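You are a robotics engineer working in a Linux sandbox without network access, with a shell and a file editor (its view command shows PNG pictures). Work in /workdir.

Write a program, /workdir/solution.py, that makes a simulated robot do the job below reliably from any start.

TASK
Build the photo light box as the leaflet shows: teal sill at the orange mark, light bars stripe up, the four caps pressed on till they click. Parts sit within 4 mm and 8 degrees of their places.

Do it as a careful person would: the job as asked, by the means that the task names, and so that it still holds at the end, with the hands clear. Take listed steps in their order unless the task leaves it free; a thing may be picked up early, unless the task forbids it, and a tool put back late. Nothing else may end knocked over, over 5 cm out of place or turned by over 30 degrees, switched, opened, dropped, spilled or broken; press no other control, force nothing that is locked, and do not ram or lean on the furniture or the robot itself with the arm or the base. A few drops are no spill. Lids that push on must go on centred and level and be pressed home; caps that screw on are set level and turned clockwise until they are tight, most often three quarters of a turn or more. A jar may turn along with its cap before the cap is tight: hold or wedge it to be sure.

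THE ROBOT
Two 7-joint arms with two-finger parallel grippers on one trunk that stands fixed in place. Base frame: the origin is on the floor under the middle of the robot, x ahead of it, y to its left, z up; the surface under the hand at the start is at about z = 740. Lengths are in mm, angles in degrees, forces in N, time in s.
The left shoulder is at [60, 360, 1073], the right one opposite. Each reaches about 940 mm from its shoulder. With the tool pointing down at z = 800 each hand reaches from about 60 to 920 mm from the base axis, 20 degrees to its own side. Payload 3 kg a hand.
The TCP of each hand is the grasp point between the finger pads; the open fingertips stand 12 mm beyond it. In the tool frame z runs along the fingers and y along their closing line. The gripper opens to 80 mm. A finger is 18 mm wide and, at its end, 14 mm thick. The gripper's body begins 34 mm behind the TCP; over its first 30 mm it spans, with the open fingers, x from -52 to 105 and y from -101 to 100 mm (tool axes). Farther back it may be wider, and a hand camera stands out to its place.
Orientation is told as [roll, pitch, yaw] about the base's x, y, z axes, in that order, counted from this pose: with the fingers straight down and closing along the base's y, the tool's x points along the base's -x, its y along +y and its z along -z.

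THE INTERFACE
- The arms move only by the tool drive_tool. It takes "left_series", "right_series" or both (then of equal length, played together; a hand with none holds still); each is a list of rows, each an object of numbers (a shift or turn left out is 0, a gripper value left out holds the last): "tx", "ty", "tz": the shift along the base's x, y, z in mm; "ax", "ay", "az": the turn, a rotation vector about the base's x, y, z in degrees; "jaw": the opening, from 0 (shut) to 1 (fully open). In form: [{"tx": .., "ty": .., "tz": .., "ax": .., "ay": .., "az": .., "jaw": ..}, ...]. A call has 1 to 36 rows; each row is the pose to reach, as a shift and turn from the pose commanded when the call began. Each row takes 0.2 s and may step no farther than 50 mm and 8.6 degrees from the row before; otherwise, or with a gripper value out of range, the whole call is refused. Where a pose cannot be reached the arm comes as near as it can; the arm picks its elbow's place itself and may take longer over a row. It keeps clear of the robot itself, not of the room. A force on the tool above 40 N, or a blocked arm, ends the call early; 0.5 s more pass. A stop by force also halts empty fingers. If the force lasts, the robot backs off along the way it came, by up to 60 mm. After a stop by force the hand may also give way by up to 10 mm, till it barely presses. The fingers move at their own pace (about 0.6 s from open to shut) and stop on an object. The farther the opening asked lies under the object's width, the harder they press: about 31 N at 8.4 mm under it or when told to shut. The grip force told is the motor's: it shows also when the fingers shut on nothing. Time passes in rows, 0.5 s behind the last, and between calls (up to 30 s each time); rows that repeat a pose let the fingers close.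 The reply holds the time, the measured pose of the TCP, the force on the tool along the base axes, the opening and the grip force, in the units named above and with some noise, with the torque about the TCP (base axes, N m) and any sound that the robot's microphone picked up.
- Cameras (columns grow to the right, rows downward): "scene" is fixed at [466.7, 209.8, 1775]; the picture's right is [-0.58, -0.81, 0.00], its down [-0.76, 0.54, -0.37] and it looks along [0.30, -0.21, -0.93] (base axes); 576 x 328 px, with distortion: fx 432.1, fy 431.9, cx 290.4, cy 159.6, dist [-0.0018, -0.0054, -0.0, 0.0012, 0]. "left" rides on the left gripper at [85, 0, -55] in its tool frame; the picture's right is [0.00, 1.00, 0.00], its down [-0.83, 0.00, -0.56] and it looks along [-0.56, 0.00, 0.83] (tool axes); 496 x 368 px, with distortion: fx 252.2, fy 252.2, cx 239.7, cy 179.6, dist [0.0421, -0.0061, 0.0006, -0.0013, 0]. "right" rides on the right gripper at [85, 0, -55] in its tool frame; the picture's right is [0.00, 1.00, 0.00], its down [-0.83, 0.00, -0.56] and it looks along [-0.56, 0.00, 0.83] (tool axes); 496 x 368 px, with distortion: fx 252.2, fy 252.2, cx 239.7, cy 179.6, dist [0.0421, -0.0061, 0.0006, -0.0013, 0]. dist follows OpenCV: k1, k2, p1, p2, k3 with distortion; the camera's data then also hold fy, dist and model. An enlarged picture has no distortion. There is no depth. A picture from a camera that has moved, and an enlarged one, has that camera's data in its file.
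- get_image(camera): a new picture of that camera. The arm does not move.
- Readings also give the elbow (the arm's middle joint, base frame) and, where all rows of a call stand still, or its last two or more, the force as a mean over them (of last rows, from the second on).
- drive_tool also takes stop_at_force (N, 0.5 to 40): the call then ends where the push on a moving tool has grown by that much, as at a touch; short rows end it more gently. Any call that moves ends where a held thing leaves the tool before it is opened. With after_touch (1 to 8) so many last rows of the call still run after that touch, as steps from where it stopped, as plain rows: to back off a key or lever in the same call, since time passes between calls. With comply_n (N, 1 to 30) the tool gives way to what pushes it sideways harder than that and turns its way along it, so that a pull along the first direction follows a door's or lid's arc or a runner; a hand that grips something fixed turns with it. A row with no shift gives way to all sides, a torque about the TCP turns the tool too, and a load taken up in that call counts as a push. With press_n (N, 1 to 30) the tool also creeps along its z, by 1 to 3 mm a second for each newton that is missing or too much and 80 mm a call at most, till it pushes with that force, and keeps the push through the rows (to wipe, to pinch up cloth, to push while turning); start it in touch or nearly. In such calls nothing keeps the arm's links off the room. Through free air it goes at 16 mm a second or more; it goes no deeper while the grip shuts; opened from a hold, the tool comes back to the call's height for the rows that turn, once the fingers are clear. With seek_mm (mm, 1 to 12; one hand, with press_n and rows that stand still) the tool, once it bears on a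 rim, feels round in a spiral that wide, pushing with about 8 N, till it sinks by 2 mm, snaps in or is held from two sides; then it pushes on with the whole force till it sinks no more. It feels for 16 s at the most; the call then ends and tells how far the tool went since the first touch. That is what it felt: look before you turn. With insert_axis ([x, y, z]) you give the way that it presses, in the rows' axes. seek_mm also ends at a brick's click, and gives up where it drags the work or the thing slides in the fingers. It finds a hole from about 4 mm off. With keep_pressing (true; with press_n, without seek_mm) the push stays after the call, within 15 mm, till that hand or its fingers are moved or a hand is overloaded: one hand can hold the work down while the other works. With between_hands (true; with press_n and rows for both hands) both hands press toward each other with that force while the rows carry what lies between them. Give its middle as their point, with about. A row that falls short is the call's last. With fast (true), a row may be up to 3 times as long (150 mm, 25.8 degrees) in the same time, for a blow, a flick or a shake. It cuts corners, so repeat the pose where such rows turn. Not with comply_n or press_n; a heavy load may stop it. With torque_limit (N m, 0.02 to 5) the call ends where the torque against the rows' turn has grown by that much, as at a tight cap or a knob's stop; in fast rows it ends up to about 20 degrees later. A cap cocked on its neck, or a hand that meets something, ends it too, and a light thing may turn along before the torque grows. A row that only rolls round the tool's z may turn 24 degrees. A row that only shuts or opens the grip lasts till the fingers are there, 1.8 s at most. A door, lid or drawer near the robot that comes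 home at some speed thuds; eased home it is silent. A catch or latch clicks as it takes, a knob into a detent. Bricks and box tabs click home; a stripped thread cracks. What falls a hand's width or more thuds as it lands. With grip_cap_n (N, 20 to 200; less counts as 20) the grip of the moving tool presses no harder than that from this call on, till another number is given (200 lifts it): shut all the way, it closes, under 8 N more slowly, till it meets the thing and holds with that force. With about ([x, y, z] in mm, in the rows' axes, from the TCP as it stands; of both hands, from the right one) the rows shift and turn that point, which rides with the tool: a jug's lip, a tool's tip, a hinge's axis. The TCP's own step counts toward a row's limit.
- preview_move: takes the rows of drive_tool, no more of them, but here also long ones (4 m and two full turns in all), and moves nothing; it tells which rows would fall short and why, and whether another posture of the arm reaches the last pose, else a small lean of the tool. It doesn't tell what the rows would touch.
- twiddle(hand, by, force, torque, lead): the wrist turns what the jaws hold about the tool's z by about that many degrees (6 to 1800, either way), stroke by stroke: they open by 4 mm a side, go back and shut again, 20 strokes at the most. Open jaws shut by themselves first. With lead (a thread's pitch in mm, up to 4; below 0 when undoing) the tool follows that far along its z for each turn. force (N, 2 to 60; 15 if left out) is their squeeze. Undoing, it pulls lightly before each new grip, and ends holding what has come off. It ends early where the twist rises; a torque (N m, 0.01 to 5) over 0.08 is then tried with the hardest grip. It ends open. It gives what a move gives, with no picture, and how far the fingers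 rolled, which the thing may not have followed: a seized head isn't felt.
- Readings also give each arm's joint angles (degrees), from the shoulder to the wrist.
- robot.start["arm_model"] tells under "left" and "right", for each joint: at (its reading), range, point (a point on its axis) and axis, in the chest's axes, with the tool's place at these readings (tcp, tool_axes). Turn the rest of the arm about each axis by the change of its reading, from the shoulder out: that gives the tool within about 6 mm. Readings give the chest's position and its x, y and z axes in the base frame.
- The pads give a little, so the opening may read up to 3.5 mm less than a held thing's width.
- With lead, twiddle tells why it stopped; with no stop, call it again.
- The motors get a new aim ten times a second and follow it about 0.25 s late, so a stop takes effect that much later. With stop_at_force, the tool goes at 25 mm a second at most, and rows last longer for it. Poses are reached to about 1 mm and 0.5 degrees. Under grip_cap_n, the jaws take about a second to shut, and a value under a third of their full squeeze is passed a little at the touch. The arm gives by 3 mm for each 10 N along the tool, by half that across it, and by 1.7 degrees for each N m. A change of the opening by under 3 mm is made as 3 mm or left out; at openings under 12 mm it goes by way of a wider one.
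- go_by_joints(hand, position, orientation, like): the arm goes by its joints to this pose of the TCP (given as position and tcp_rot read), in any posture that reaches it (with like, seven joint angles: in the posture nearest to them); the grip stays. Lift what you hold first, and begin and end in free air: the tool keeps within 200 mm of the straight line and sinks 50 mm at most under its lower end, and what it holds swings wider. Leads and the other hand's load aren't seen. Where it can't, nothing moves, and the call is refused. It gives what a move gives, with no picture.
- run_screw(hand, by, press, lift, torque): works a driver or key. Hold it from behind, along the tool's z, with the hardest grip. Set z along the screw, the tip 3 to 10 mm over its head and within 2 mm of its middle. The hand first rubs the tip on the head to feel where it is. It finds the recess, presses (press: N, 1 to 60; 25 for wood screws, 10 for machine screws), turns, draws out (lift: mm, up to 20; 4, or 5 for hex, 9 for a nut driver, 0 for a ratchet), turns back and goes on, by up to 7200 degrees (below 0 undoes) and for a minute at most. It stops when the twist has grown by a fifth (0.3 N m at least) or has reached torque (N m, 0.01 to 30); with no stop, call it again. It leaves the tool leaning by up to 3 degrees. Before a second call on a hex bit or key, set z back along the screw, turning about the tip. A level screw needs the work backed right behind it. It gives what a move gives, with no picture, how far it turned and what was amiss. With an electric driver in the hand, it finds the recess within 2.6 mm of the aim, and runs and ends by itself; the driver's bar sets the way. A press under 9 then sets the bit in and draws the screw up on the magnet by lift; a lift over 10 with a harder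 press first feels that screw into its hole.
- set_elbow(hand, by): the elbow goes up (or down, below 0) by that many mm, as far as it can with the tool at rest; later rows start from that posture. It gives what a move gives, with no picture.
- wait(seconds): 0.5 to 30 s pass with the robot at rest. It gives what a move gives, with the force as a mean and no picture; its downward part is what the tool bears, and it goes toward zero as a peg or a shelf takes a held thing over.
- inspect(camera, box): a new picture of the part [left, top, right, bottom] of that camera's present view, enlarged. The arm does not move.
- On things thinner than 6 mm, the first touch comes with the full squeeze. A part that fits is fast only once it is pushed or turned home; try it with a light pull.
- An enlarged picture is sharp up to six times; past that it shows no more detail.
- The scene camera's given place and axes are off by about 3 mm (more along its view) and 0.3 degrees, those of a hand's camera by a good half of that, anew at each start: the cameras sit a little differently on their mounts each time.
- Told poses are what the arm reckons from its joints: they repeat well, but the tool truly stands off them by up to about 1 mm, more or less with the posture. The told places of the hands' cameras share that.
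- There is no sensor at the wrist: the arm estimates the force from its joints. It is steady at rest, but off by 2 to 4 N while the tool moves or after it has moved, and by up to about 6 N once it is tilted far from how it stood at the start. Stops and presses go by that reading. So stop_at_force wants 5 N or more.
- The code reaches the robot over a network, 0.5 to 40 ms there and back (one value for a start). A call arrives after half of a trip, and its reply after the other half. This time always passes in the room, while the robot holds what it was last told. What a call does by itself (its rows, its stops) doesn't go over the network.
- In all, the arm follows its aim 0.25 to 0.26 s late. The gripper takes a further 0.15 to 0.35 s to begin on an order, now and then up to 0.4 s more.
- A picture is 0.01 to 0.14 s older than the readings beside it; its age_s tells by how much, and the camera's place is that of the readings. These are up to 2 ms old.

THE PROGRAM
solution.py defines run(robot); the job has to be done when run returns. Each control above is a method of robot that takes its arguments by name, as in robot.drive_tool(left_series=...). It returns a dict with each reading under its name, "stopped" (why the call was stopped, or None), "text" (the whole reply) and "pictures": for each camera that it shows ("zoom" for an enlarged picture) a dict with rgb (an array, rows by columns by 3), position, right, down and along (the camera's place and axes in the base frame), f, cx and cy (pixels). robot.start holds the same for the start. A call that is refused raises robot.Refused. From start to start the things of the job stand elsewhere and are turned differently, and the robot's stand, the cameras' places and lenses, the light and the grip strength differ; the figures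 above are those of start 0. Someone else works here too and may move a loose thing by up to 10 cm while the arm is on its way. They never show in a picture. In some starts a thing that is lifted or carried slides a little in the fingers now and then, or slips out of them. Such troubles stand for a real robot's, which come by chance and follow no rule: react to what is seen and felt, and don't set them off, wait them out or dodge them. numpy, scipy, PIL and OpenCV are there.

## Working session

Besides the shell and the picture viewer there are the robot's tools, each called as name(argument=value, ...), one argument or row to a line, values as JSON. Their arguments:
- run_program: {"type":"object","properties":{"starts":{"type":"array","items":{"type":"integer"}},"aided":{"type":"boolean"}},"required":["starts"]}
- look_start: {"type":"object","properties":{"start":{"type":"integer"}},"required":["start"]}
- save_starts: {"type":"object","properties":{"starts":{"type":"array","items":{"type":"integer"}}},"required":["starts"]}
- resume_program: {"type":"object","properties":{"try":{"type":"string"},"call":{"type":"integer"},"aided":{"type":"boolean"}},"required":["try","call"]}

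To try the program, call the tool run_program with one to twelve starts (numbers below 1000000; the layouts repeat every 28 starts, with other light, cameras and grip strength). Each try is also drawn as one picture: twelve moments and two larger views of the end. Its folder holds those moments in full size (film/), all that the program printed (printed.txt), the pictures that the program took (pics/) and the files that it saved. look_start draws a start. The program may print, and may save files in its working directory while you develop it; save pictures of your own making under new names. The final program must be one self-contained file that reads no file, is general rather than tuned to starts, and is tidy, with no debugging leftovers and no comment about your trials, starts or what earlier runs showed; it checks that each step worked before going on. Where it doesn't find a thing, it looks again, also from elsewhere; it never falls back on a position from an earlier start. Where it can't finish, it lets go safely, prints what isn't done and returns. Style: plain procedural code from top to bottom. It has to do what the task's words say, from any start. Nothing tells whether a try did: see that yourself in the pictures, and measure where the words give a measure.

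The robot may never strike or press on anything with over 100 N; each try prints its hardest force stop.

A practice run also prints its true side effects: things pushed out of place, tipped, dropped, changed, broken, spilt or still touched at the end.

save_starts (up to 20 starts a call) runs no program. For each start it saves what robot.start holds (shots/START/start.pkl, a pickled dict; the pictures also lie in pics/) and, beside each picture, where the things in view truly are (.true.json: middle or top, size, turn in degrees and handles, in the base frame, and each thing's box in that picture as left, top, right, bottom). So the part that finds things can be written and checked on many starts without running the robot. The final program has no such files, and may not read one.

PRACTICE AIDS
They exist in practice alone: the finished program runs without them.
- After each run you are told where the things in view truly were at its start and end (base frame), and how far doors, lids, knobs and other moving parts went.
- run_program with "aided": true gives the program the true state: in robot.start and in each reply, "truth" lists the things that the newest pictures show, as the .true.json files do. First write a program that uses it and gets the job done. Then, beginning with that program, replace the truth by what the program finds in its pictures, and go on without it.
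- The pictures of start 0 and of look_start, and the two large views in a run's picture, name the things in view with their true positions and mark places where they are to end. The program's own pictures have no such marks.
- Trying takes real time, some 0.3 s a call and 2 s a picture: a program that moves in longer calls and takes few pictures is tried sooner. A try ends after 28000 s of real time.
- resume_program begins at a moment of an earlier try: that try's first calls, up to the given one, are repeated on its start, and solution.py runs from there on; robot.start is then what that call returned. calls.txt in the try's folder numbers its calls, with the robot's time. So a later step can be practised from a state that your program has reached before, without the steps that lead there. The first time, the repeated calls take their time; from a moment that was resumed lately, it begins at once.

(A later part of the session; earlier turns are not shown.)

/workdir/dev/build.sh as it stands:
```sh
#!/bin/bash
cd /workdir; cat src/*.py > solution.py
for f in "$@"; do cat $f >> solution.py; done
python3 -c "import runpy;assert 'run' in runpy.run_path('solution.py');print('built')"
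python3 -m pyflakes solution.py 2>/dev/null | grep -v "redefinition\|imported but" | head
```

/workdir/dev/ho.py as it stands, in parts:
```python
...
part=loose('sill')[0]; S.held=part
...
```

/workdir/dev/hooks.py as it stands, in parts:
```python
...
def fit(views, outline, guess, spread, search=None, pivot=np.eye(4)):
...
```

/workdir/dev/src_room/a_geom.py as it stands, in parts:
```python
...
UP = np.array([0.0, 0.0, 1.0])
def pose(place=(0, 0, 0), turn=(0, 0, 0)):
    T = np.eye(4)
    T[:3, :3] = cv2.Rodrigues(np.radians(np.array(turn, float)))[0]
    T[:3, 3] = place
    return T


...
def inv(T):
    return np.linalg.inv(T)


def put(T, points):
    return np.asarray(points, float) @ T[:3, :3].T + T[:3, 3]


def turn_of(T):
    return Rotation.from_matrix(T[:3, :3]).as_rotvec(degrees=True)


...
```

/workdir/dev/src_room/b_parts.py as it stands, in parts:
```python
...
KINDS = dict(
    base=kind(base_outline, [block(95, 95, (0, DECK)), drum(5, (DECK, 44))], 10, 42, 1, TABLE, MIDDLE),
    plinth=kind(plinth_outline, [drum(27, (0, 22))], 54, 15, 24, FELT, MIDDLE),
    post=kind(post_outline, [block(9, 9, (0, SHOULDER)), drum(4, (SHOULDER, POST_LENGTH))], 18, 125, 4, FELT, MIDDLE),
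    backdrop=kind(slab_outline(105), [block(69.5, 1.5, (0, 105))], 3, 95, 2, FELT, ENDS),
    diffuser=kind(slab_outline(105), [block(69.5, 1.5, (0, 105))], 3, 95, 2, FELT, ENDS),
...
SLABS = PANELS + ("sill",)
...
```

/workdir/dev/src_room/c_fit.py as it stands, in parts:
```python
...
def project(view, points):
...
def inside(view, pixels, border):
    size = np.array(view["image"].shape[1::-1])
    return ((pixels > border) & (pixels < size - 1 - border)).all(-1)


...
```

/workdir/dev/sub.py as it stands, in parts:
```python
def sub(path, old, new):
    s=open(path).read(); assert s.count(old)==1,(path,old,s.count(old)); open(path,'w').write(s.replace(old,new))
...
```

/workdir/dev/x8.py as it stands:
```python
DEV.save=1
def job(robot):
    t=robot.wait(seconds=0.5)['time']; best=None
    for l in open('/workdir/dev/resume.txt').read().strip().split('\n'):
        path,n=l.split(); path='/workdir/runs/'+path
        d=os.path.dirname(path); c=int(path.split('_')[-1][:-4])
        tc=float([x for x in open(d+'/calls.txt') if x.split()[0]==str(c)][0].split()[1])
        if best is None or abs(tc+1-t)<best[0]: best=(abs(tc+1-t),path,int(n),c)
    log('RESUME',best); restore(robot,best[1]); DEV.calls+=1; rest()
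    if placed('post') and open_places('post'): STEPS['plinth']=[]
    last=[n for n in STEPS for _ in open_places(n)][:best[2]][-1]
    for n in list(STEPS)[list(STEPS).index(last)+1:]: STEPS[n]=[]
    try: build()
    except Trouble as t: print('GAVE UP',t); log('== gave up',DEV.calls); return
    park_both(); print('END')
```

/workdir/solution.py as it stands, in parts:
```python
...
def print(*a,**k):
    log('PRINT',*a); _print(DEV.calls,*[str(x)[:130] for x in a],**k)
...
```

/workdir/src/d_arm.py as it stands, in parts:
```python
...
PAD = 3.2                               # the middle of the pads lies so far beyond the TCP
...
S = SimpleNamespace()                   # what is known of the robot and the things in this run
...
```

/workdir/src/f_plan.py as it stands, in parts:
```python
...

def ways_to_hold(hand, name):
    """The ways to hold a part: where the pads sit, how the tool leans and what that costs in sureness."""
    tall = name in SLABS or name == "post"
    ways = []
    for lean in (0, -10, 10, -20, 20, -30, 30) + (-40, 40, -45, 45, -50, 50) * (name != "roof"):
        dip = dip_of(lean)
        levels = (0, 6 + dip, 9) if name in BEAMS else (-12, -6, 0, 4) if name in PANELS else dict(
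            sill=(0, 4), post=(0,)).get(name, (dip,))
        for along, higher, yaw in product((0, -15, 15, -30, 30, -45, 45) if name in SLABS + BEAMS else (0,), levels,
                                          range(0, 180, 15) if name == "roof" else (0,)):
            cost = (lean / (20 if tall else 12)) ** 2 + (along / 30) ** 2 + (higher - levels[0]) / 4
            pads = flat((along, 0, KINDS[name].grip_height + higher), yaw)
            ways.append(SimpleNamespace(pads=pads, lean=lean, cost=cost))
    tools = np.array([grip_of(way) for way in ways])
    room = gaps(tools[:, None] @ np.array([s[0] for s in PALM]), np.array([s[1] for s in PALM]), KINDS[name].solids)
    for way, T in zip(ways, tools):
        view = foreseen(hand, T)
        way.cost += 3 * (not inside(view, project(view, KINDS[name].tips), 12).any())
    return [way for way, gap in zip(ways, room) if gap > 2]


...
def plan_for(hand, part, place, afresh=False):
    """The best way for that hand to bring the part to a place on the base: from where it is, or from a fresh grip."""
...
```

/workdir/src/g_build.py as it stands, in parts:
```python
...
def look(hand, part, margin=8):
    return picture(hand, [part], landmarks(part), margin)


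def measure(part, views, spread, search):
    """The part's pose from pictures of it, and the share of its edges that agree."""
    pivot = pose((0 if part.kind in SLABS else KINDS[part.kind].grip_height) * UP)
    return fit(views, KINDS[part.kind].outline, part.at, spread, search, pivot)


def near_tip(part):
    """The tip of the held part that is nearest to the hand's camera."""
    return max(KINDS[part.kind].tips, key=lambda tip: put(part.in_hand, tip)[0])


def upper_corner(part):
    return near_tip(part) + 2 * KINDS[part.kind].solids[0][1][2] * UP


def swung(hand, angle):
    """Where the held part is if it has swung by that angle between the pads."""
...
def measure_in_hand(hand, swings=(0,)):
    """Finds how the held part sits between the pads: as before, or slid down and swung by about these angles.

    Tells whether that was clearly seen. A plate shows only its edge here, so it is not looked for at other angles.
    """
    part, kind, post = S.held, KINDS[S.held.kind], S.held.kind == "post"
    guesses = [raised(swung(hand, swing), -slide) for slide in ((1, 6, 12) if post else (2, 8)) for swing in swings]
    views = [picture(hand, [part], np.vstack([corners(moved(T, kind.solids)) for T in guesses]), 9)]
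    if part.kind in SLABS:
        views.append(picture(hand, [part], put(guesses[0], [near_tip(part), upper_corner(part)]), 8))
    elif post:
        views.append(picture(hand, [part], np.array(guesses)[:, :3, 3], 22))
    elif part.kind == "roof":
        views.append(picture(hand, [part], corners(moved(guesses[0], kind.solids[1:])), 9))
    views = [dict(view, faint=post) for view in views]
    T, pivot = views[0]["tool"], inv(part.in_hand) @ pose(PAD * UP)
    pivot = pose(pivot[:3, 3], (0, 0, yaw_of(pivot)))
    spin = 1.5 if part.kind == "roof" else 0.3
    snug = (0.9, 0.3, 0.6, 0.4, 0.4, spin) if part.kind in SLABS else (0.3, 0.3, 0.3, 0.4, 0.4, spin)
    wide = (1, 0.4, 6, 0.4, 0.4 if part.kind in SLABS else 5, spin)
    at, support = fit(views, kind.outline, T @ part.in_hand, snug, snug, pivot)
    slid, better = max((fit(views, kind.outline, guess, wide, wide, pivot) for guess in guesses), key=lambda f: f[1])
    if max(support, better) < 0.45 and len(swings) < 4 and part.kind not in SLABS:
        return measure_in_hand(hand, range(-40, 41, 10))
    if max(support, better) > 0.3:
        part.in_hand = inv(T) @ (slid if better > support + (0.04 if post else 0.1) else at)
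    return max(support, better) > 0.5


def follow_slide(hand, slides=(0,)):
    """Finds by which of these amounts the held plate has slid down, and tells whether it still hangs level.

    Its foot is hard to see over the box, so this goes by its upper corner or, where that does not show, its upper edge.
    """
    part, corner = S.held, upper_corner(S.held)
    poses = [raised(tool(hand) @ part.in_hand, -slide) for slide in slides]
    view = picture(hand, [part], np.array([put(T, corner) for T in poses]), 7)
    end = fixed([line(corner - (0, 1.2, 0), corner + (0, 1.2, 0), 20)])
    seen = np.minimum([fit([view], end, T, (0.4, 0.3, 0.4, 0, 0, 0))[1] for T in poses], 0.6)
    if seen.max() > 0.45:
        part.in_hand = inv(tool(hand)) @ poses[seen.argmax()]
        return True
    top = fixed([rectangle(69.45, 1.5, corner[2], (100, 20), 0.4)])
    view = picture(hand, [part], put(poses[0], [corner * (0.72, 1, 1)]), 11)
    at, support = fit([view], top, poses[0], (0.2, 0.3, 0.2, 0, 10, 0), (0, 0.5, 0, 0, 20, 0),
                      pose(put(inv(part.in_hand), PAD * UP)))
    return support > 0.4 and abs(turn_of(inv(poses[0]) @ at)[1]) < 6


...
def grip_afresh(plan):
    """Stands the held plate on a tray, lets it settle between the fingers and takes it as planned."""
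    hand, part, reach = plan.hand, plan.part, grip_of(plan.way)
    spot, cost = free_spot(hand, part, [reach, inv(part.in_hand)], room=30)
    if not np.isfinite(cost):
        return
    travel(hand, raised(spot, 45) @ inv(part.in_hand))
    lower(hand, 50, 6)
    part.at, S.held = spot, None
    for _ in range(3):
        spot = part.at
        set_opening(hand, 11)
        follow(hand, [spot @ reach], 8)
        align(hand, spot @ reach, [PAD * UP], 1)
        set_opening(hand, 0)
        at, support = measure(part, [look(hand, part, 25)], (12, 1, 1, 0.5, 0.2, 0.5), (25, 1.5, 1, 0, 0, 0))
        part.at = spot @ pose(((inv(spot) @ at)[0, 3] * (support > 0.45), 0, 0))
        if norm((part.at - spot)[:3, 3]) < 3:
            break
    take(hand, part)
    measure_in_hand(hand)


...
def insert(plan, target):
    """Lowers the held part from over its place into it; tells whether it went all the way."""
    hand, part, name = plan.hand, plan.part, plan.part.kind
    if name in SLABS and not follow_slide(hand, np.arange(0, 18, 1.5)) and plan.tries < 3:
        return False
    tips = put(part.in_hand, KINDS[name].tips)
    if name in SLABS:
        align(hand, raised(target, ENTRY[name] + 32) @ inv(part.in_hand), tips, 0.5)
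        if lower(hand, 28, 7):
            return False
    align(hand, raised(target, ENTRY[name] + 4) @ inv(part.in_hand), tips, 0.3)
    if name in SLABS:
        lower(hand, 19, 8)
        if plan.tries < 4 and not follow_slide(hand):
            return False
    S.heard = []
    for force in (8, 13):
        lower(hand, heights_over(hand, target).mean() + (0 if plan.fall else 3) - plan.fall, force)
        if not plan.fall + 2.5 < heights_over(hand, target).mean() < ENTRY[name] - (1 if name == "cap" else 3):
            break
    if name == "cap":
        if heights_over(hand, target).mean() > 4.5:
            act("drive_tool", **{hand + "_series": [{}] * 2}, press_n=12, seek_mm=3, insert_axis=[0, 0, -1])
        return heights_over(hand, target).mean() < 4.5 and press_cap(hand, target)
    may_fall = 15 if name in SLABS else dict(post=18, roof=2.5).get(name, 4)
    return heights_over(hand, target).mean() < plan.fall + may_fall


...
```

View /tmp/m.png

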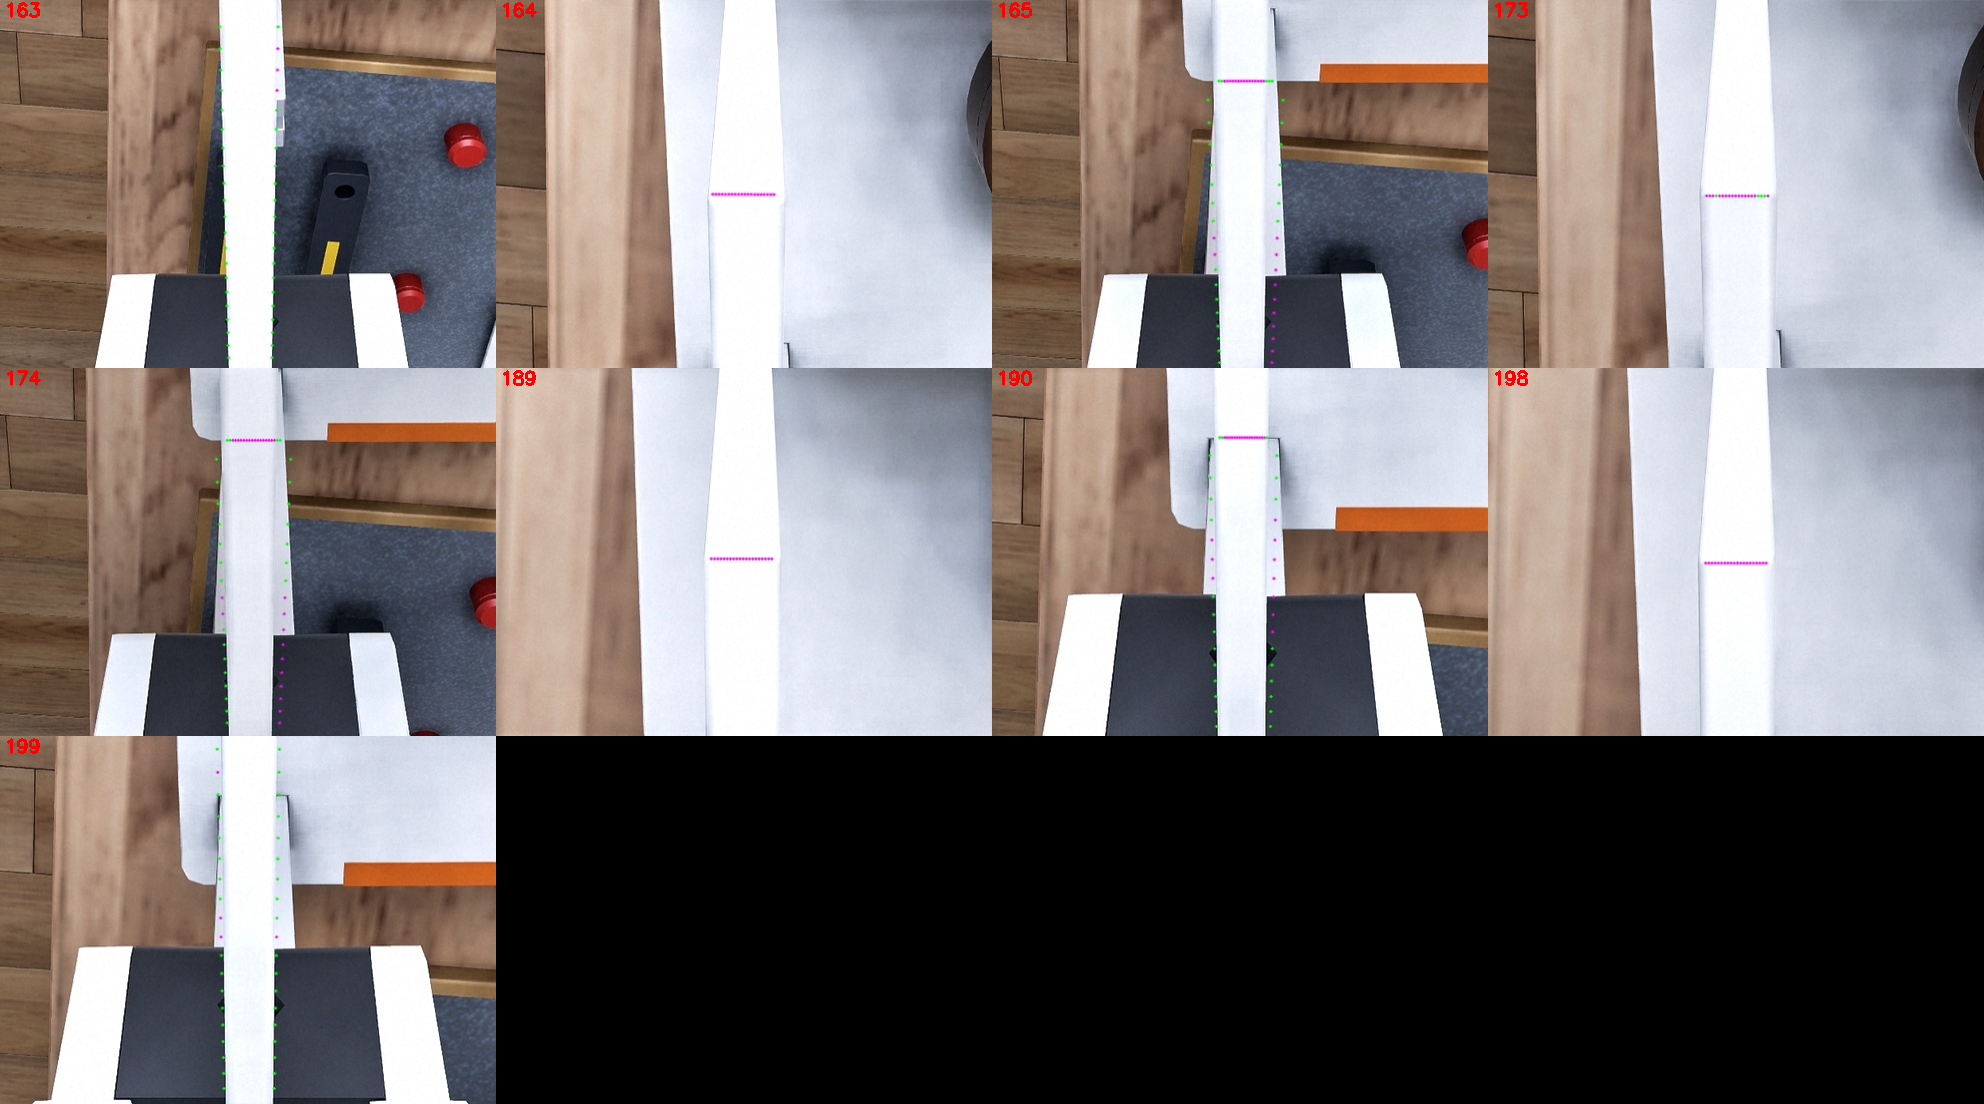

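```bash
cd /workdir; cat > /tmp/p.py <<'E'
import sys; sys.path.insert(0,'dev')
from sub import *
g='src/g_build.py'; f='src/f_plan.py'
sub(g,'''    at, support = fit([view], top, poses[0], (0.2, 0.3, 0.2, 0, 10, 0), (0, 0.5, 0, 0, 20, 0),
                      pose(put(inv(part.in_hand), PAD * UP)))
    return support > 0.4 and abs(turn_of(inv(poses[0]) @ at)[1]) < 6
''','''    pivot = pose(put(inv(part.in_hand), PAD * UP))
    level = fit([view], top, poses[0], (0.2, 0.3, 0.2, 0, 1, 0), (0, 0.3, 0, 0, 0, 0), pivot)[1]
    at, support = fit([view], top, poses[0], (0.2, 0.3, 0.2, 0, 10, 0), (0, 0.5, 0, 0, 20, 0), pivot)
    return level > max(support - 0.05, 0.35) or (support > 0.4 and abs(turn_of(inv(poses[0]) @ at)[1]) < 6)
''')
sub(g,'''def near_tip(part):
    """The tip of the held part that is nearest to the hand's camera."""
    return max(KINDS[part.kind].tips, key=lambda tip: put(part.in_hand, tip)[0])


def upper_corner(part):
    return near_tip(part) + 2 * KINDS[part.kind].solids[0][1][2] * UP


''','')
sub(g,'put(guesses[0], [near_tip(part), upper_corner(part)]), 8)','put(guesses[0], near_end(part.kind, part.in_hand)), 8)')
sub(g,'part, corner = S.held, upper_corner(S.held)','part, corner = S.held, near_end(S.held.kind, S.held.in_hand)[1]')
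sub(f,'''def ways_to_hold(hand, name):''','''def near_end(name, in_hand):
    """The lower and the upper corner of a held plate at the end that is nearest to the hand's camera."""
    tip = max(KINDS[name].tips, key=lambda tip: put(in_hand, tip)[0])
    return np.array([tip, tip + 2 * KINDS[name].solids[0][1][2] * UP])


def ways_to_hold(hand, name):''')
sub(f,'''KINDS[name].tips), 12).any())
''','''KINDS[name].tips), 12).any())
        way.cost += 8 * (name in SLABS and not inside(view, project(view, near_end(name, inv(T))[1]), 25))
''')
sub(g,'''        at, support = measure(part, [look(hand, part, 25)], (12, 1, 1, 0.5, 0.2, 0.5), (25, 1.5, 1, 0, 0, 0))
        part.at = spot @ pose(((inv(spot) @ at)[0, 3] * (support > 0.45), 0, 0))
''','''        views = [look(hand, part, 25)]
        unmoved = measure(part, views, (1, 1, 1, 0.5, 0.2, 0.5), (1, 1.5, 1, 0, 0, 0))[1]
        at, support = measure(part, views, (12, 1, 1, 0.5, 0.2, 0.5), (25, 1.5, 1, 0, 0, 0))
        part.at = spot @ pose(((inv(spot) @ at)[0, 3] * (support > max(unmoved + 0.03, 0.45)), 0, 0))
''')
sub(g,'''        if name in SLABS:
            grip_afresh(plan)
''','''        if name in SLABS:
            S.plan = plan if plan.tries % 5 else plan_for(hand, part, plan.place, afresh=True)
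            grip_afresh(S.plan)
''')
E
python3 /tmp/p.py; grep -n "near_tip\|upper_corner" src/*.py dev/hooks.py; ls runs/079_start3016/state* runs/079_start3022/state*; echo "079_start3022/state_307.pkl 2
079_start3016/state_397.pkl 1" > dev/resume.txt; dev/build.sh dev/hooks.py dev/x8.py; grep -h "grip_afresh\|  fit.* measure " runs/079_start3022/log.txt | tail -30 | cut -c1-150
```

```text
runs/079_start3016/state_1005.pkl
runs/079_start3016/state_1040.pkl
runs/079_start3016/state_1073.pkl
runs/079_start3016/state_1107.pkl
runs/079_start3016/state_113.pkl
runs/079_start3016/state_1145.pkl
runs/079_start3016/state_1181.pkl
runs/079_start3016/state_1226.pkl
runs/079_start3016/state_150.pkl
runs/079_start3016/state_178.pkl
runs/079_start3016/state_208.pkl
runs/079_start3016/state_239.pkl
runs/079_start3016/state_272.pkl
runs/079_start3016/state_305.pkl
runs/079_start3016/state_349.pkl
runs/079_start3016/state_397.pkl
runs/079_start3016/state_479.pkl
runs/079_start3016/state_513.pkl
runs/079_start3016/state_617.pkl
runs/079_start3016/state_655.pkl
runs/079_start3016/state_690.pkl
runs/079_start3016/state_707.pkl
runs/079_start3016/state_741.pkl
runs/079_start3016/state_757.pkl
runs/079_start3016/state_791.pkl
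runs/079_start3016/state_808.pkl
runs/079_start3016/state_842.pkl
runs/079_start3016/state_849.pkl
runs/079_start3016/state_883.pkl
runs/079_start3016/state_901.pkl
runs/079_start3016/state_936.pkl
runs/079_start3016/state_969.pkl
runs/079_start3022/state_136.pkl
runs/079_start3022/state_169.pkl
runs/079_start3022/state_200.pkl
runs/079_start3022/state_231.pkl
runs/079_start3022/state_266.pkl
runs/079_start3022/state_307.pkl
built
  fit144 measure sup 0.70 at [ 726.52 -204.97  747.13] d [-0.    0.77  0.39] [-0.06 -0.05  0.16]
  fit146 measure sup 0.40 at [826.64  72.03 748.23] d [34.78 -0.59 -0.15] [-0.13 -0.   -0.25]
  fit150 measure sup 0.82 at [751.38 -56.42 746.7 ] d [ 0.23 -0.35 -0.6 ] [ 0.05 -0.07 -0.04]
  fit151 measure sup 0.81 at [ 726.52 -205.43  746.68] d [ 0.17 -0.42 -0.45] [-0.01  0.04 -0.07]
  fit155 measure sup 0.45 at [804.26  72.09 748.25] d [12.4  -0.32 -0.13] [ 0.3  -0.01 -0.09]
  fit159 measure sup 0.88 at [751.31 -56.15 747.12] d [0.03 0.18 0.42] [ 0.04  0.07 -0.06]
  fit160 measure sup 0.83 at [ 726.62 -204.84  747.4 ] d [-0.12  0.82  0.72] [-0.11 -0.05 -0.12]
  fit163 measure sup 0.43 at [802.36  72.92 748.26] d [10.51  0.53 -0.13] [ 0.31 -0.    0.04]
  fit167 measure sup 0.90 at [751.22 -56.37 747.55] d [-0.09  0.01  0.43] [-0.11 -0.02  0.07]
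  fit168 measure sup 0.76 at [ 726.77 -205.03  747.5 ] d [-0.1  -0.24  0.1 ] [ 0.04 -0.13 -0.02]
  fit169 measure sup 0.43 at [807.    72.29 748.29] d [15.15 -0.15 -0.1 ] [-0.06 -0.    0.08]
  fit173 measure sup 0.90 at [751.15 -56.33 747.26] d [-0.13 -0.01 -0.3 ] [ 0.02 -0.03  0.02]
  fit174 measure sup 0.82 at [ 726.34 -205.49  747.  ] d [-0.1  -0.5  -0.51] [-0.01  0.11  0.09]
  fit177 measure sup 0.43 at [807.17  73.01 748.26] d [15.32  0.57 -0.12] [ 0.5  -0.   -0.37]
  fit181 measure sup 0.82 at [751.29 -56.38 747.11] d [ 0.16 -0.12 -0.15] [ 0.04  0.01 -0.11]
  fit182 measure sup 0.81 at [ 726.52 -204.97  747.3 ] d [0.09 0.54 0.31] [ 0.    0.   -0.05]
  fit184 measure sup 0.64 at [802.26  72.52 748.28] d [10.41  0.13 -0.1 ] [ 0.04 -0.    0.12]
  fit185 measure sup 0.43 at [815.76  73.19 748.24] d [13.51  0.67 -0.15] [ 0.43 -0.   -0.26]
  fit189 measure sup 0.92 at [751.27 -56.19 747.27] d [-0.    0.34  0.16] [-0.07  0.02  0.04]
  fit190 measure sup 0.71 at [ 726.69 -204.78  747.24] d [-0.07  0.13 -0.06] [ 0.04 -0.1   0.05]
  fit192 measure sup 0.44 at [803.48  72.75 748.3 ] d [11.62  0.35 -0.08] [ 0.23 -0.    0.11]
  fit196 measure sup 0.78 at [751.32 -56.77 746.85] d [ 0.03 -0.57 -0.42] [ 0.   -0.06 -0.08]
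  fit197 measure sup 0.83 at [ 726.41 -205.41  746.77] d [ 0.21 -0.74 -0.48] [0.03 0.18 0.15]
  fit198 measure sup 0.44 at [805.16  72.66 748.32] d [13.31  0.24 -0.06] [0.13 0.   0.03]
  fit202 measure sup 0.87 at [751.24 -56.54 746.88] d [-0.01  0.13  0.02] [ 0.04  0.05 -0.08]
  fit203 measure sup 0.84 at [ 726.43 -205.19  747.18] d [-0.08  0.36  0.42] [-0.07 -0.03 -0.12]
  fit205 measure sup 0.44 at [805.55  72.53 748.32] d [13.69  0.11 -0.07] [ 0.08 -0.   -0.13]
  fit209 measure sup 0.91 at [751.25 -56.42 747.26] d [0.02 0.09 0.39] [0.02 0.01 0.13]
  fit210 measure sup 0.77 at [ 726.71 -204.89  747.36] d [-0.02  0.23  0.18] [ 0.05 -0.11  0.02]
  fit213 measure sup 0.40 at [826.86  72.83 748.18] d [35.   0.2 -0.2] [ 0.06 -0.   -0.17]
```

```bash
cd /workdir; sed -i 's/max(unmoved + 0.03, 0.45)/max(unmoved + 0.03, 0.4)/' src/g_build.py; dev/build.sh dev/hooks.py dev/x8.py
```

```text
built
```

resume_program(
  try="079_start3022",
  call=307,
  aided=true,
)

```text
start 3022: the program ran to its end; ended at 478 s after 96 calls; force stops 0; side effects: none; picture: runs/080_start3022/film.png
truly, at the start (base frame, mm): light box base middle [719.0, -140.0, 762.0], turned 173.0 degrees; show plinth middle [634.0, 33.0, 759.0], turned 118.0 degrees; grooved post middle [874.0, 35.0, 827.0], turned -90.0 degrees; grooved post middle [862.0, -307.0, 827.0], turned -93.0 degrees; grooved post middle [804.0, 34.0, 827.0], turned -90.0 degrees; grooved post middle [792.0, -303.0, 827.0], turned -93.0 degrees; backdrop panel middle [875.0, 202.0, 800.0], turned -90.0 degrees; diffuser panel middle [820.0, 201.0, 800.0], turned -90.0 degrees; diffuser panel middle [765.0, 201.0, 800.0], turned -90.0 degrees; front sill middle [713.0, 201.0, 762.0],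 turned -90.0 degrees; side rail middle [665.0, 179.0, 760.0], turned -90.0 degrees; light bar middle [648.0, -407.0, 761.0], turned -93.0 degrees; side rail middle [613.0, 179.0, 760.0], turned -90.0 degrees; light bar middle [596.0, -404.0, 761.0], turned -93.0 degrees; diffuser roof middle [814.0, -513.0, 761.0], turned 67.0 degrees; corner cap middle [704.0, -332.0, 755.0], turned -56.0 degrees
truly, at the end (base frame, mm): light box base middle [665.0, -119.0, 762.0], turned 171.0 degrees; show plinth middle [665.0, -119.0, 783.0], turned 76.0 degrees; grooved post middle [603.0, -33.0, 825.0], turned -99.0 degrees; grooved post middle [751.0, -57.0, 825.0], turned -99.0 degrees; grooved post middle [579.0, -181.0, 825.0], turned -99.0 degrees; grooved post middle [727.0, -205.0, 825.0], turned -99.0 degrees; backdrop panel middle [653.0, -193.0, 824.0], turned -10.0 degrees; diffuser panel middle [739.0, -132.0, 824.0], turned -99.0 degrees; diffuser panel middle [591.0, -107.0, 824.0], turned -99.0 degrees; front sill middle [714.0, 201.0, 762.0], turned -90.0 degrees; side rail middle [666.0, 179.0, 760.0], turned -90.0 degrees; light bar middle [648.0, -407.0, 761.0], turned -93.0 degrees; side rail middle [614.0, 179.0, 760.0], turned -90.0 degrees; light bar middle [596.0, -404.0, 761.0], turned -93.0 degrees; diffuser roof middle [814.0, -513.0, 761.0], turned 67.0 degrees; corner cap middle [704.0, -332.0, 755.0], turned -56.0 degrees
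403 END
```

resume_program(
  try="079_start3016",
  call=397,
  aided=true,
)

```text
start 3016: the program ran to its end; ended at 556 s after 50 calls; force stops 0; side effects: none; picture: runs/081_start3016/film.png
truly, at the start (base frame, mm): light box base middle [666.0, -46.0, 762.0], turned 6.0 degrees; show plinth middle [699.0, 139.0, 759.0], turned -90.0 degrees; grooved post middle [849.0, 127.0, 827.0], turned -90.0 degrees; grooved post middle [855.0, -198.0, 827.0], turned -90.0 degrees; grooved post middle [779.0, 127.0, 827.0], turned -90.0 degrees; grooved post middle [785.0, -198.0, 827.0], turned -90.0 degrees; backdrop panel middle [852.0, 294.0, 800.0], turned -90.0 degrees; diffuser panel middle [797.0, 294.0, 800.0], turned -90.0 degrees; diffuser panel middle [742.0, 294.0, 800.0], turned -90.0 degrees; front sill middle [690.0, 294.0, 762.0], turned -90.0 degrees; side rail middle [642.0, 274.0, 760.0], turned -90.0 degrees; light bar middle [647.0, -310.0, 761.0], turned -90.0 degrees; side rail middle [590.0, 274.0, 760.0], turned -90.0 degrees; light bar middle [595.0, -310.0, 761.0], turned -90.0 degrees; diffuser roof middle [818.0, -402.0, 758.0], turned -85.0 degrees; corner cap middle [702.0, -210.0, 755.0], turned -90.0 degrees
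truly, at the end (base frame, mm): light box base middle [657.0, -19.0, 762.0], turned 6.0 degrees; show plinth middle [657.0, -19.0, 783.0], turned -130.0 degrees; grooved post middle [575.0, 48.0, 825.0], turned -84.0 degrees; grooved post middle [589.0, -101.0, 825.0], turned -84.0 degrees; grooved post middle [724.0, 63.0, 825.0], turned -84.0 degrees; grooved post middle [739.0, -86.0, 825.0], turned -84.0 degrees; backdrop panel middle [650.0, 55.0, 824.0], turned 6.0 degrees; diffuser panel middle [583.0, -27.0, 824.0], turned -84.0 degrees; diffuser panel middle [732.0, -12.0, 824.0], turned -84.0 degrees; front sill middle [690.0, 294.0, 762.0], turned -90.0 degrees; side rail middle [642.0, 274.0, 760.0], turned -90.0 degrees; light bar middle [647.0, -310.0, 761.0], turned -90.0 degrees; side rail middle [590.0, 274.0, 760.0], turned -90.0 degrees; light bar middle [595.0, -310.0, 761.0], turned -90.0 degrees; diffuser roof middle [818.0, -402.0, 758.0], turned -85.0 degrees; corner cap middle [702.0, -210.0, 755.0], turned -90.0 degrees
447 END
```

```bash
cd /workdir; grep -v "  fit.* measure " runs/080_start3022/log.txt | cut -c1-150; grep -v "  fit.* measure " runs/081_start3016/log.txt | cut -c1-150; cp -r src dev/src_bak16
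```

```text
RESUME (0.0, '/workdir/runs/079_start3022/state_307.pkl', 2, 307)
PLAN diffuser left 19.5 -30 [-30.   0.  99.] 0 20
  fit4 measure_in_hand sup 0.86 at [823.89 201.73 779.45] d [0.13 0.09 0.21] [-0.21 -0.21  0.13]
  fit5 measure_in_hand sup 0.86 at [823.91 201.73 779.11] d [-0.36  0.04  2.02] [-0.23 -0.08  0.13]
  fit6 measure_in_hand sup 0.55 at [824.38 201.09 769.78] d [-0.62 -0.13 -1.45] [-0.29  0.13  0.13]
  fit9 follow_slide sup 0.38 at [ 729.71 -123.75  925.28] d [0.   0.   0.11] [ 0.  0. -0.]
  fit10 follow_slide sup 0.67 at [ 729.46 -123.98  925.17] d [ 0.   -0.21 -0.09] [ 0.   -0.16  0.  ]
  fit11 follow_slide sup 0.84 at [ 730.21 -124.43  925.36] d [-0.    0.6   0.01] [-0.   -0.35 -0.  ]
   lowered [-70.06   0.24 109.38  68.94  -0.07 109.85] [0.6, -0.1, -1.8]
   lowered [-69.54   0.13  89.98  69.46  -0.18  90.45] [2.0, -0.9, 1.1]
  fit12 follow_slide sup 0.79 at [ 739.24 -130.59  863.08] d [-0.    0.   -0.09] [-0. -0.  0.]
   lowered [-69.57   0.32  19.88  69.43   0.01  20.35] [0.3, -0.6, 0.1]
== checkpoint diffuser call 351 t 402.2
PLAN diffuser left 0.3 0 [ 0.  0. 83.] 0 0
  fit17 measure_in_hand sup 0.78 at [769.04 201.86 778.1 ] d [ 0.02  0.17 -0.14] [-0.1  -0.39  0.08]
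  fit18 measure_in_hand sup 0.79 at [769.11 201.74 776.7 ] d [-0.39  0.14  0.45] [-0.17 -0.21  0.09]
  fit19 measure_in_hand sup 0.80 at [769.09 201.78 776.77] d [-0.73 -0.29  6.51] [-0.16 -0.47  0.11]
  fit22 follow_slide sup 0.70 at [ 591.82 -105.87  925.56] d [0.22 0.   0.09] [-0.  0.  0.]
  fit23 follow_slide sup 0.72 at [ 591.74 -106.37  924.27] d [0.72 0.   0.3 ] [-0.  0.  0.]
   lowered [-68.95   0.14 109.33  70.05  -0.16 108.85] [-0.1, -0.9, 1.1]
   lowered [-69.81  -0.2   91.33  69.19  -0.5   90.85] [0.6, 0.7, 0.3]
  fit24 follow_slide sup 0.90 at [ 590.77 -106.06  864.47] d [0.23 0.   0.1 ] [-0.  0.  0.]
   lowered [-69.4    0.42  -1.02  69.59   0.12  -1.99] [-1.0, 1.4, 4.8]
== checkpoint diffuser call 399 t 470.6
PRINT END
RESUME (0.10000000000002274, '/workdir/runs/079_start3016/state_397.pkl', 1, 397)
PLAN diffuser left 0.3 0 [ 0.  0. 83.] 0 0
  fit4 measure_in_hand sup 0.67 at [798.06 294.22 776.69] d [ 0.31  0.07 -0.03] [-0.07 -0.41  0.  ]
  fit5 measure_in_hand sup 0.68 at [798.05 294.21 776.41] d [-0.05 -0.01  1.68] [-0.02 -0.19 -0.04]
  fit6 measure_in_hand sup 0.67 at [798.02 294.15 775.9 ] d [-0.14 -0.31  7.17] [-0.02 -0.18 -0.09]
  fit9 follow_slide sup 0.91 at [582.02 -25.37 923.95] d [0.   0.12 0.  ] [-0.    0.03 -0.  ]
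  fit10 follow_slide sup 0.91 at [582.01 -25.26 923.95] d [-0.    0.12  0.  ] [-0.    0.11 -0.  ]
   lowered [-69.22  -0.41 109.28  69.78  -0.38 109.41] [-0.8, -1.0, -1.2]
   lowered [-69.83   0.04  90.4   69.17   0.07  90.28] [-0.5, 0.0, -0.4]
  fit11 follow_slide sup 0.25 at [581.94 -25.49 862.3 ] d [ 0.52 -0.    0.25] [-0.  0.  0.]
  fit12 follow_slide sup 0.65 at [582.04 -25.17 862.04] d [-0.    0.13 -0.01] [-0.   -0.15 -0.  ]
  fit13 follow_slide sup 0.47 at [581.04 -12.67 862.94] d [ 0.01  0.4  -0.  ] [-0.    8.47 -0.  ]
   lowered [-69.53   0.65  -0.08  69.47   0.68  -0.44] [-1.5, -0.8, 3.3]
== checkpoint diffuser call 443 t 549.2
PRINT END
```

```bash
cd /workdir; dev/build.sh; awk 'length>120{print FILENAME": "FNR}' solution.py; python3 -m pyflakes solution.py; python3 - <<'E'
import re,ast
s=open('/workdir/solution.py').read(); t=ast.parse(s)
for n in t.body:
    names=[n.name] if isinstance(n,(ast.FunctionDef,ast.ClassDef)) else [x.id for tg in getattr(n,'targets',[]) for x in ast.walk(tg) if isinstance(x,ast.Name)]
    for k in names:
        if len(re.findall(r'\b'+k+r'\b',s))<2: print('unused',k)
E
grep -n "open(\|truth\|pickle\|trial\|start [0-9]" solution.py; cp solution.py dev/solution_v3.py; wc -l solution.py
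```

```text
built
2306 solution.py
python3.13: No module named pyflakes
```

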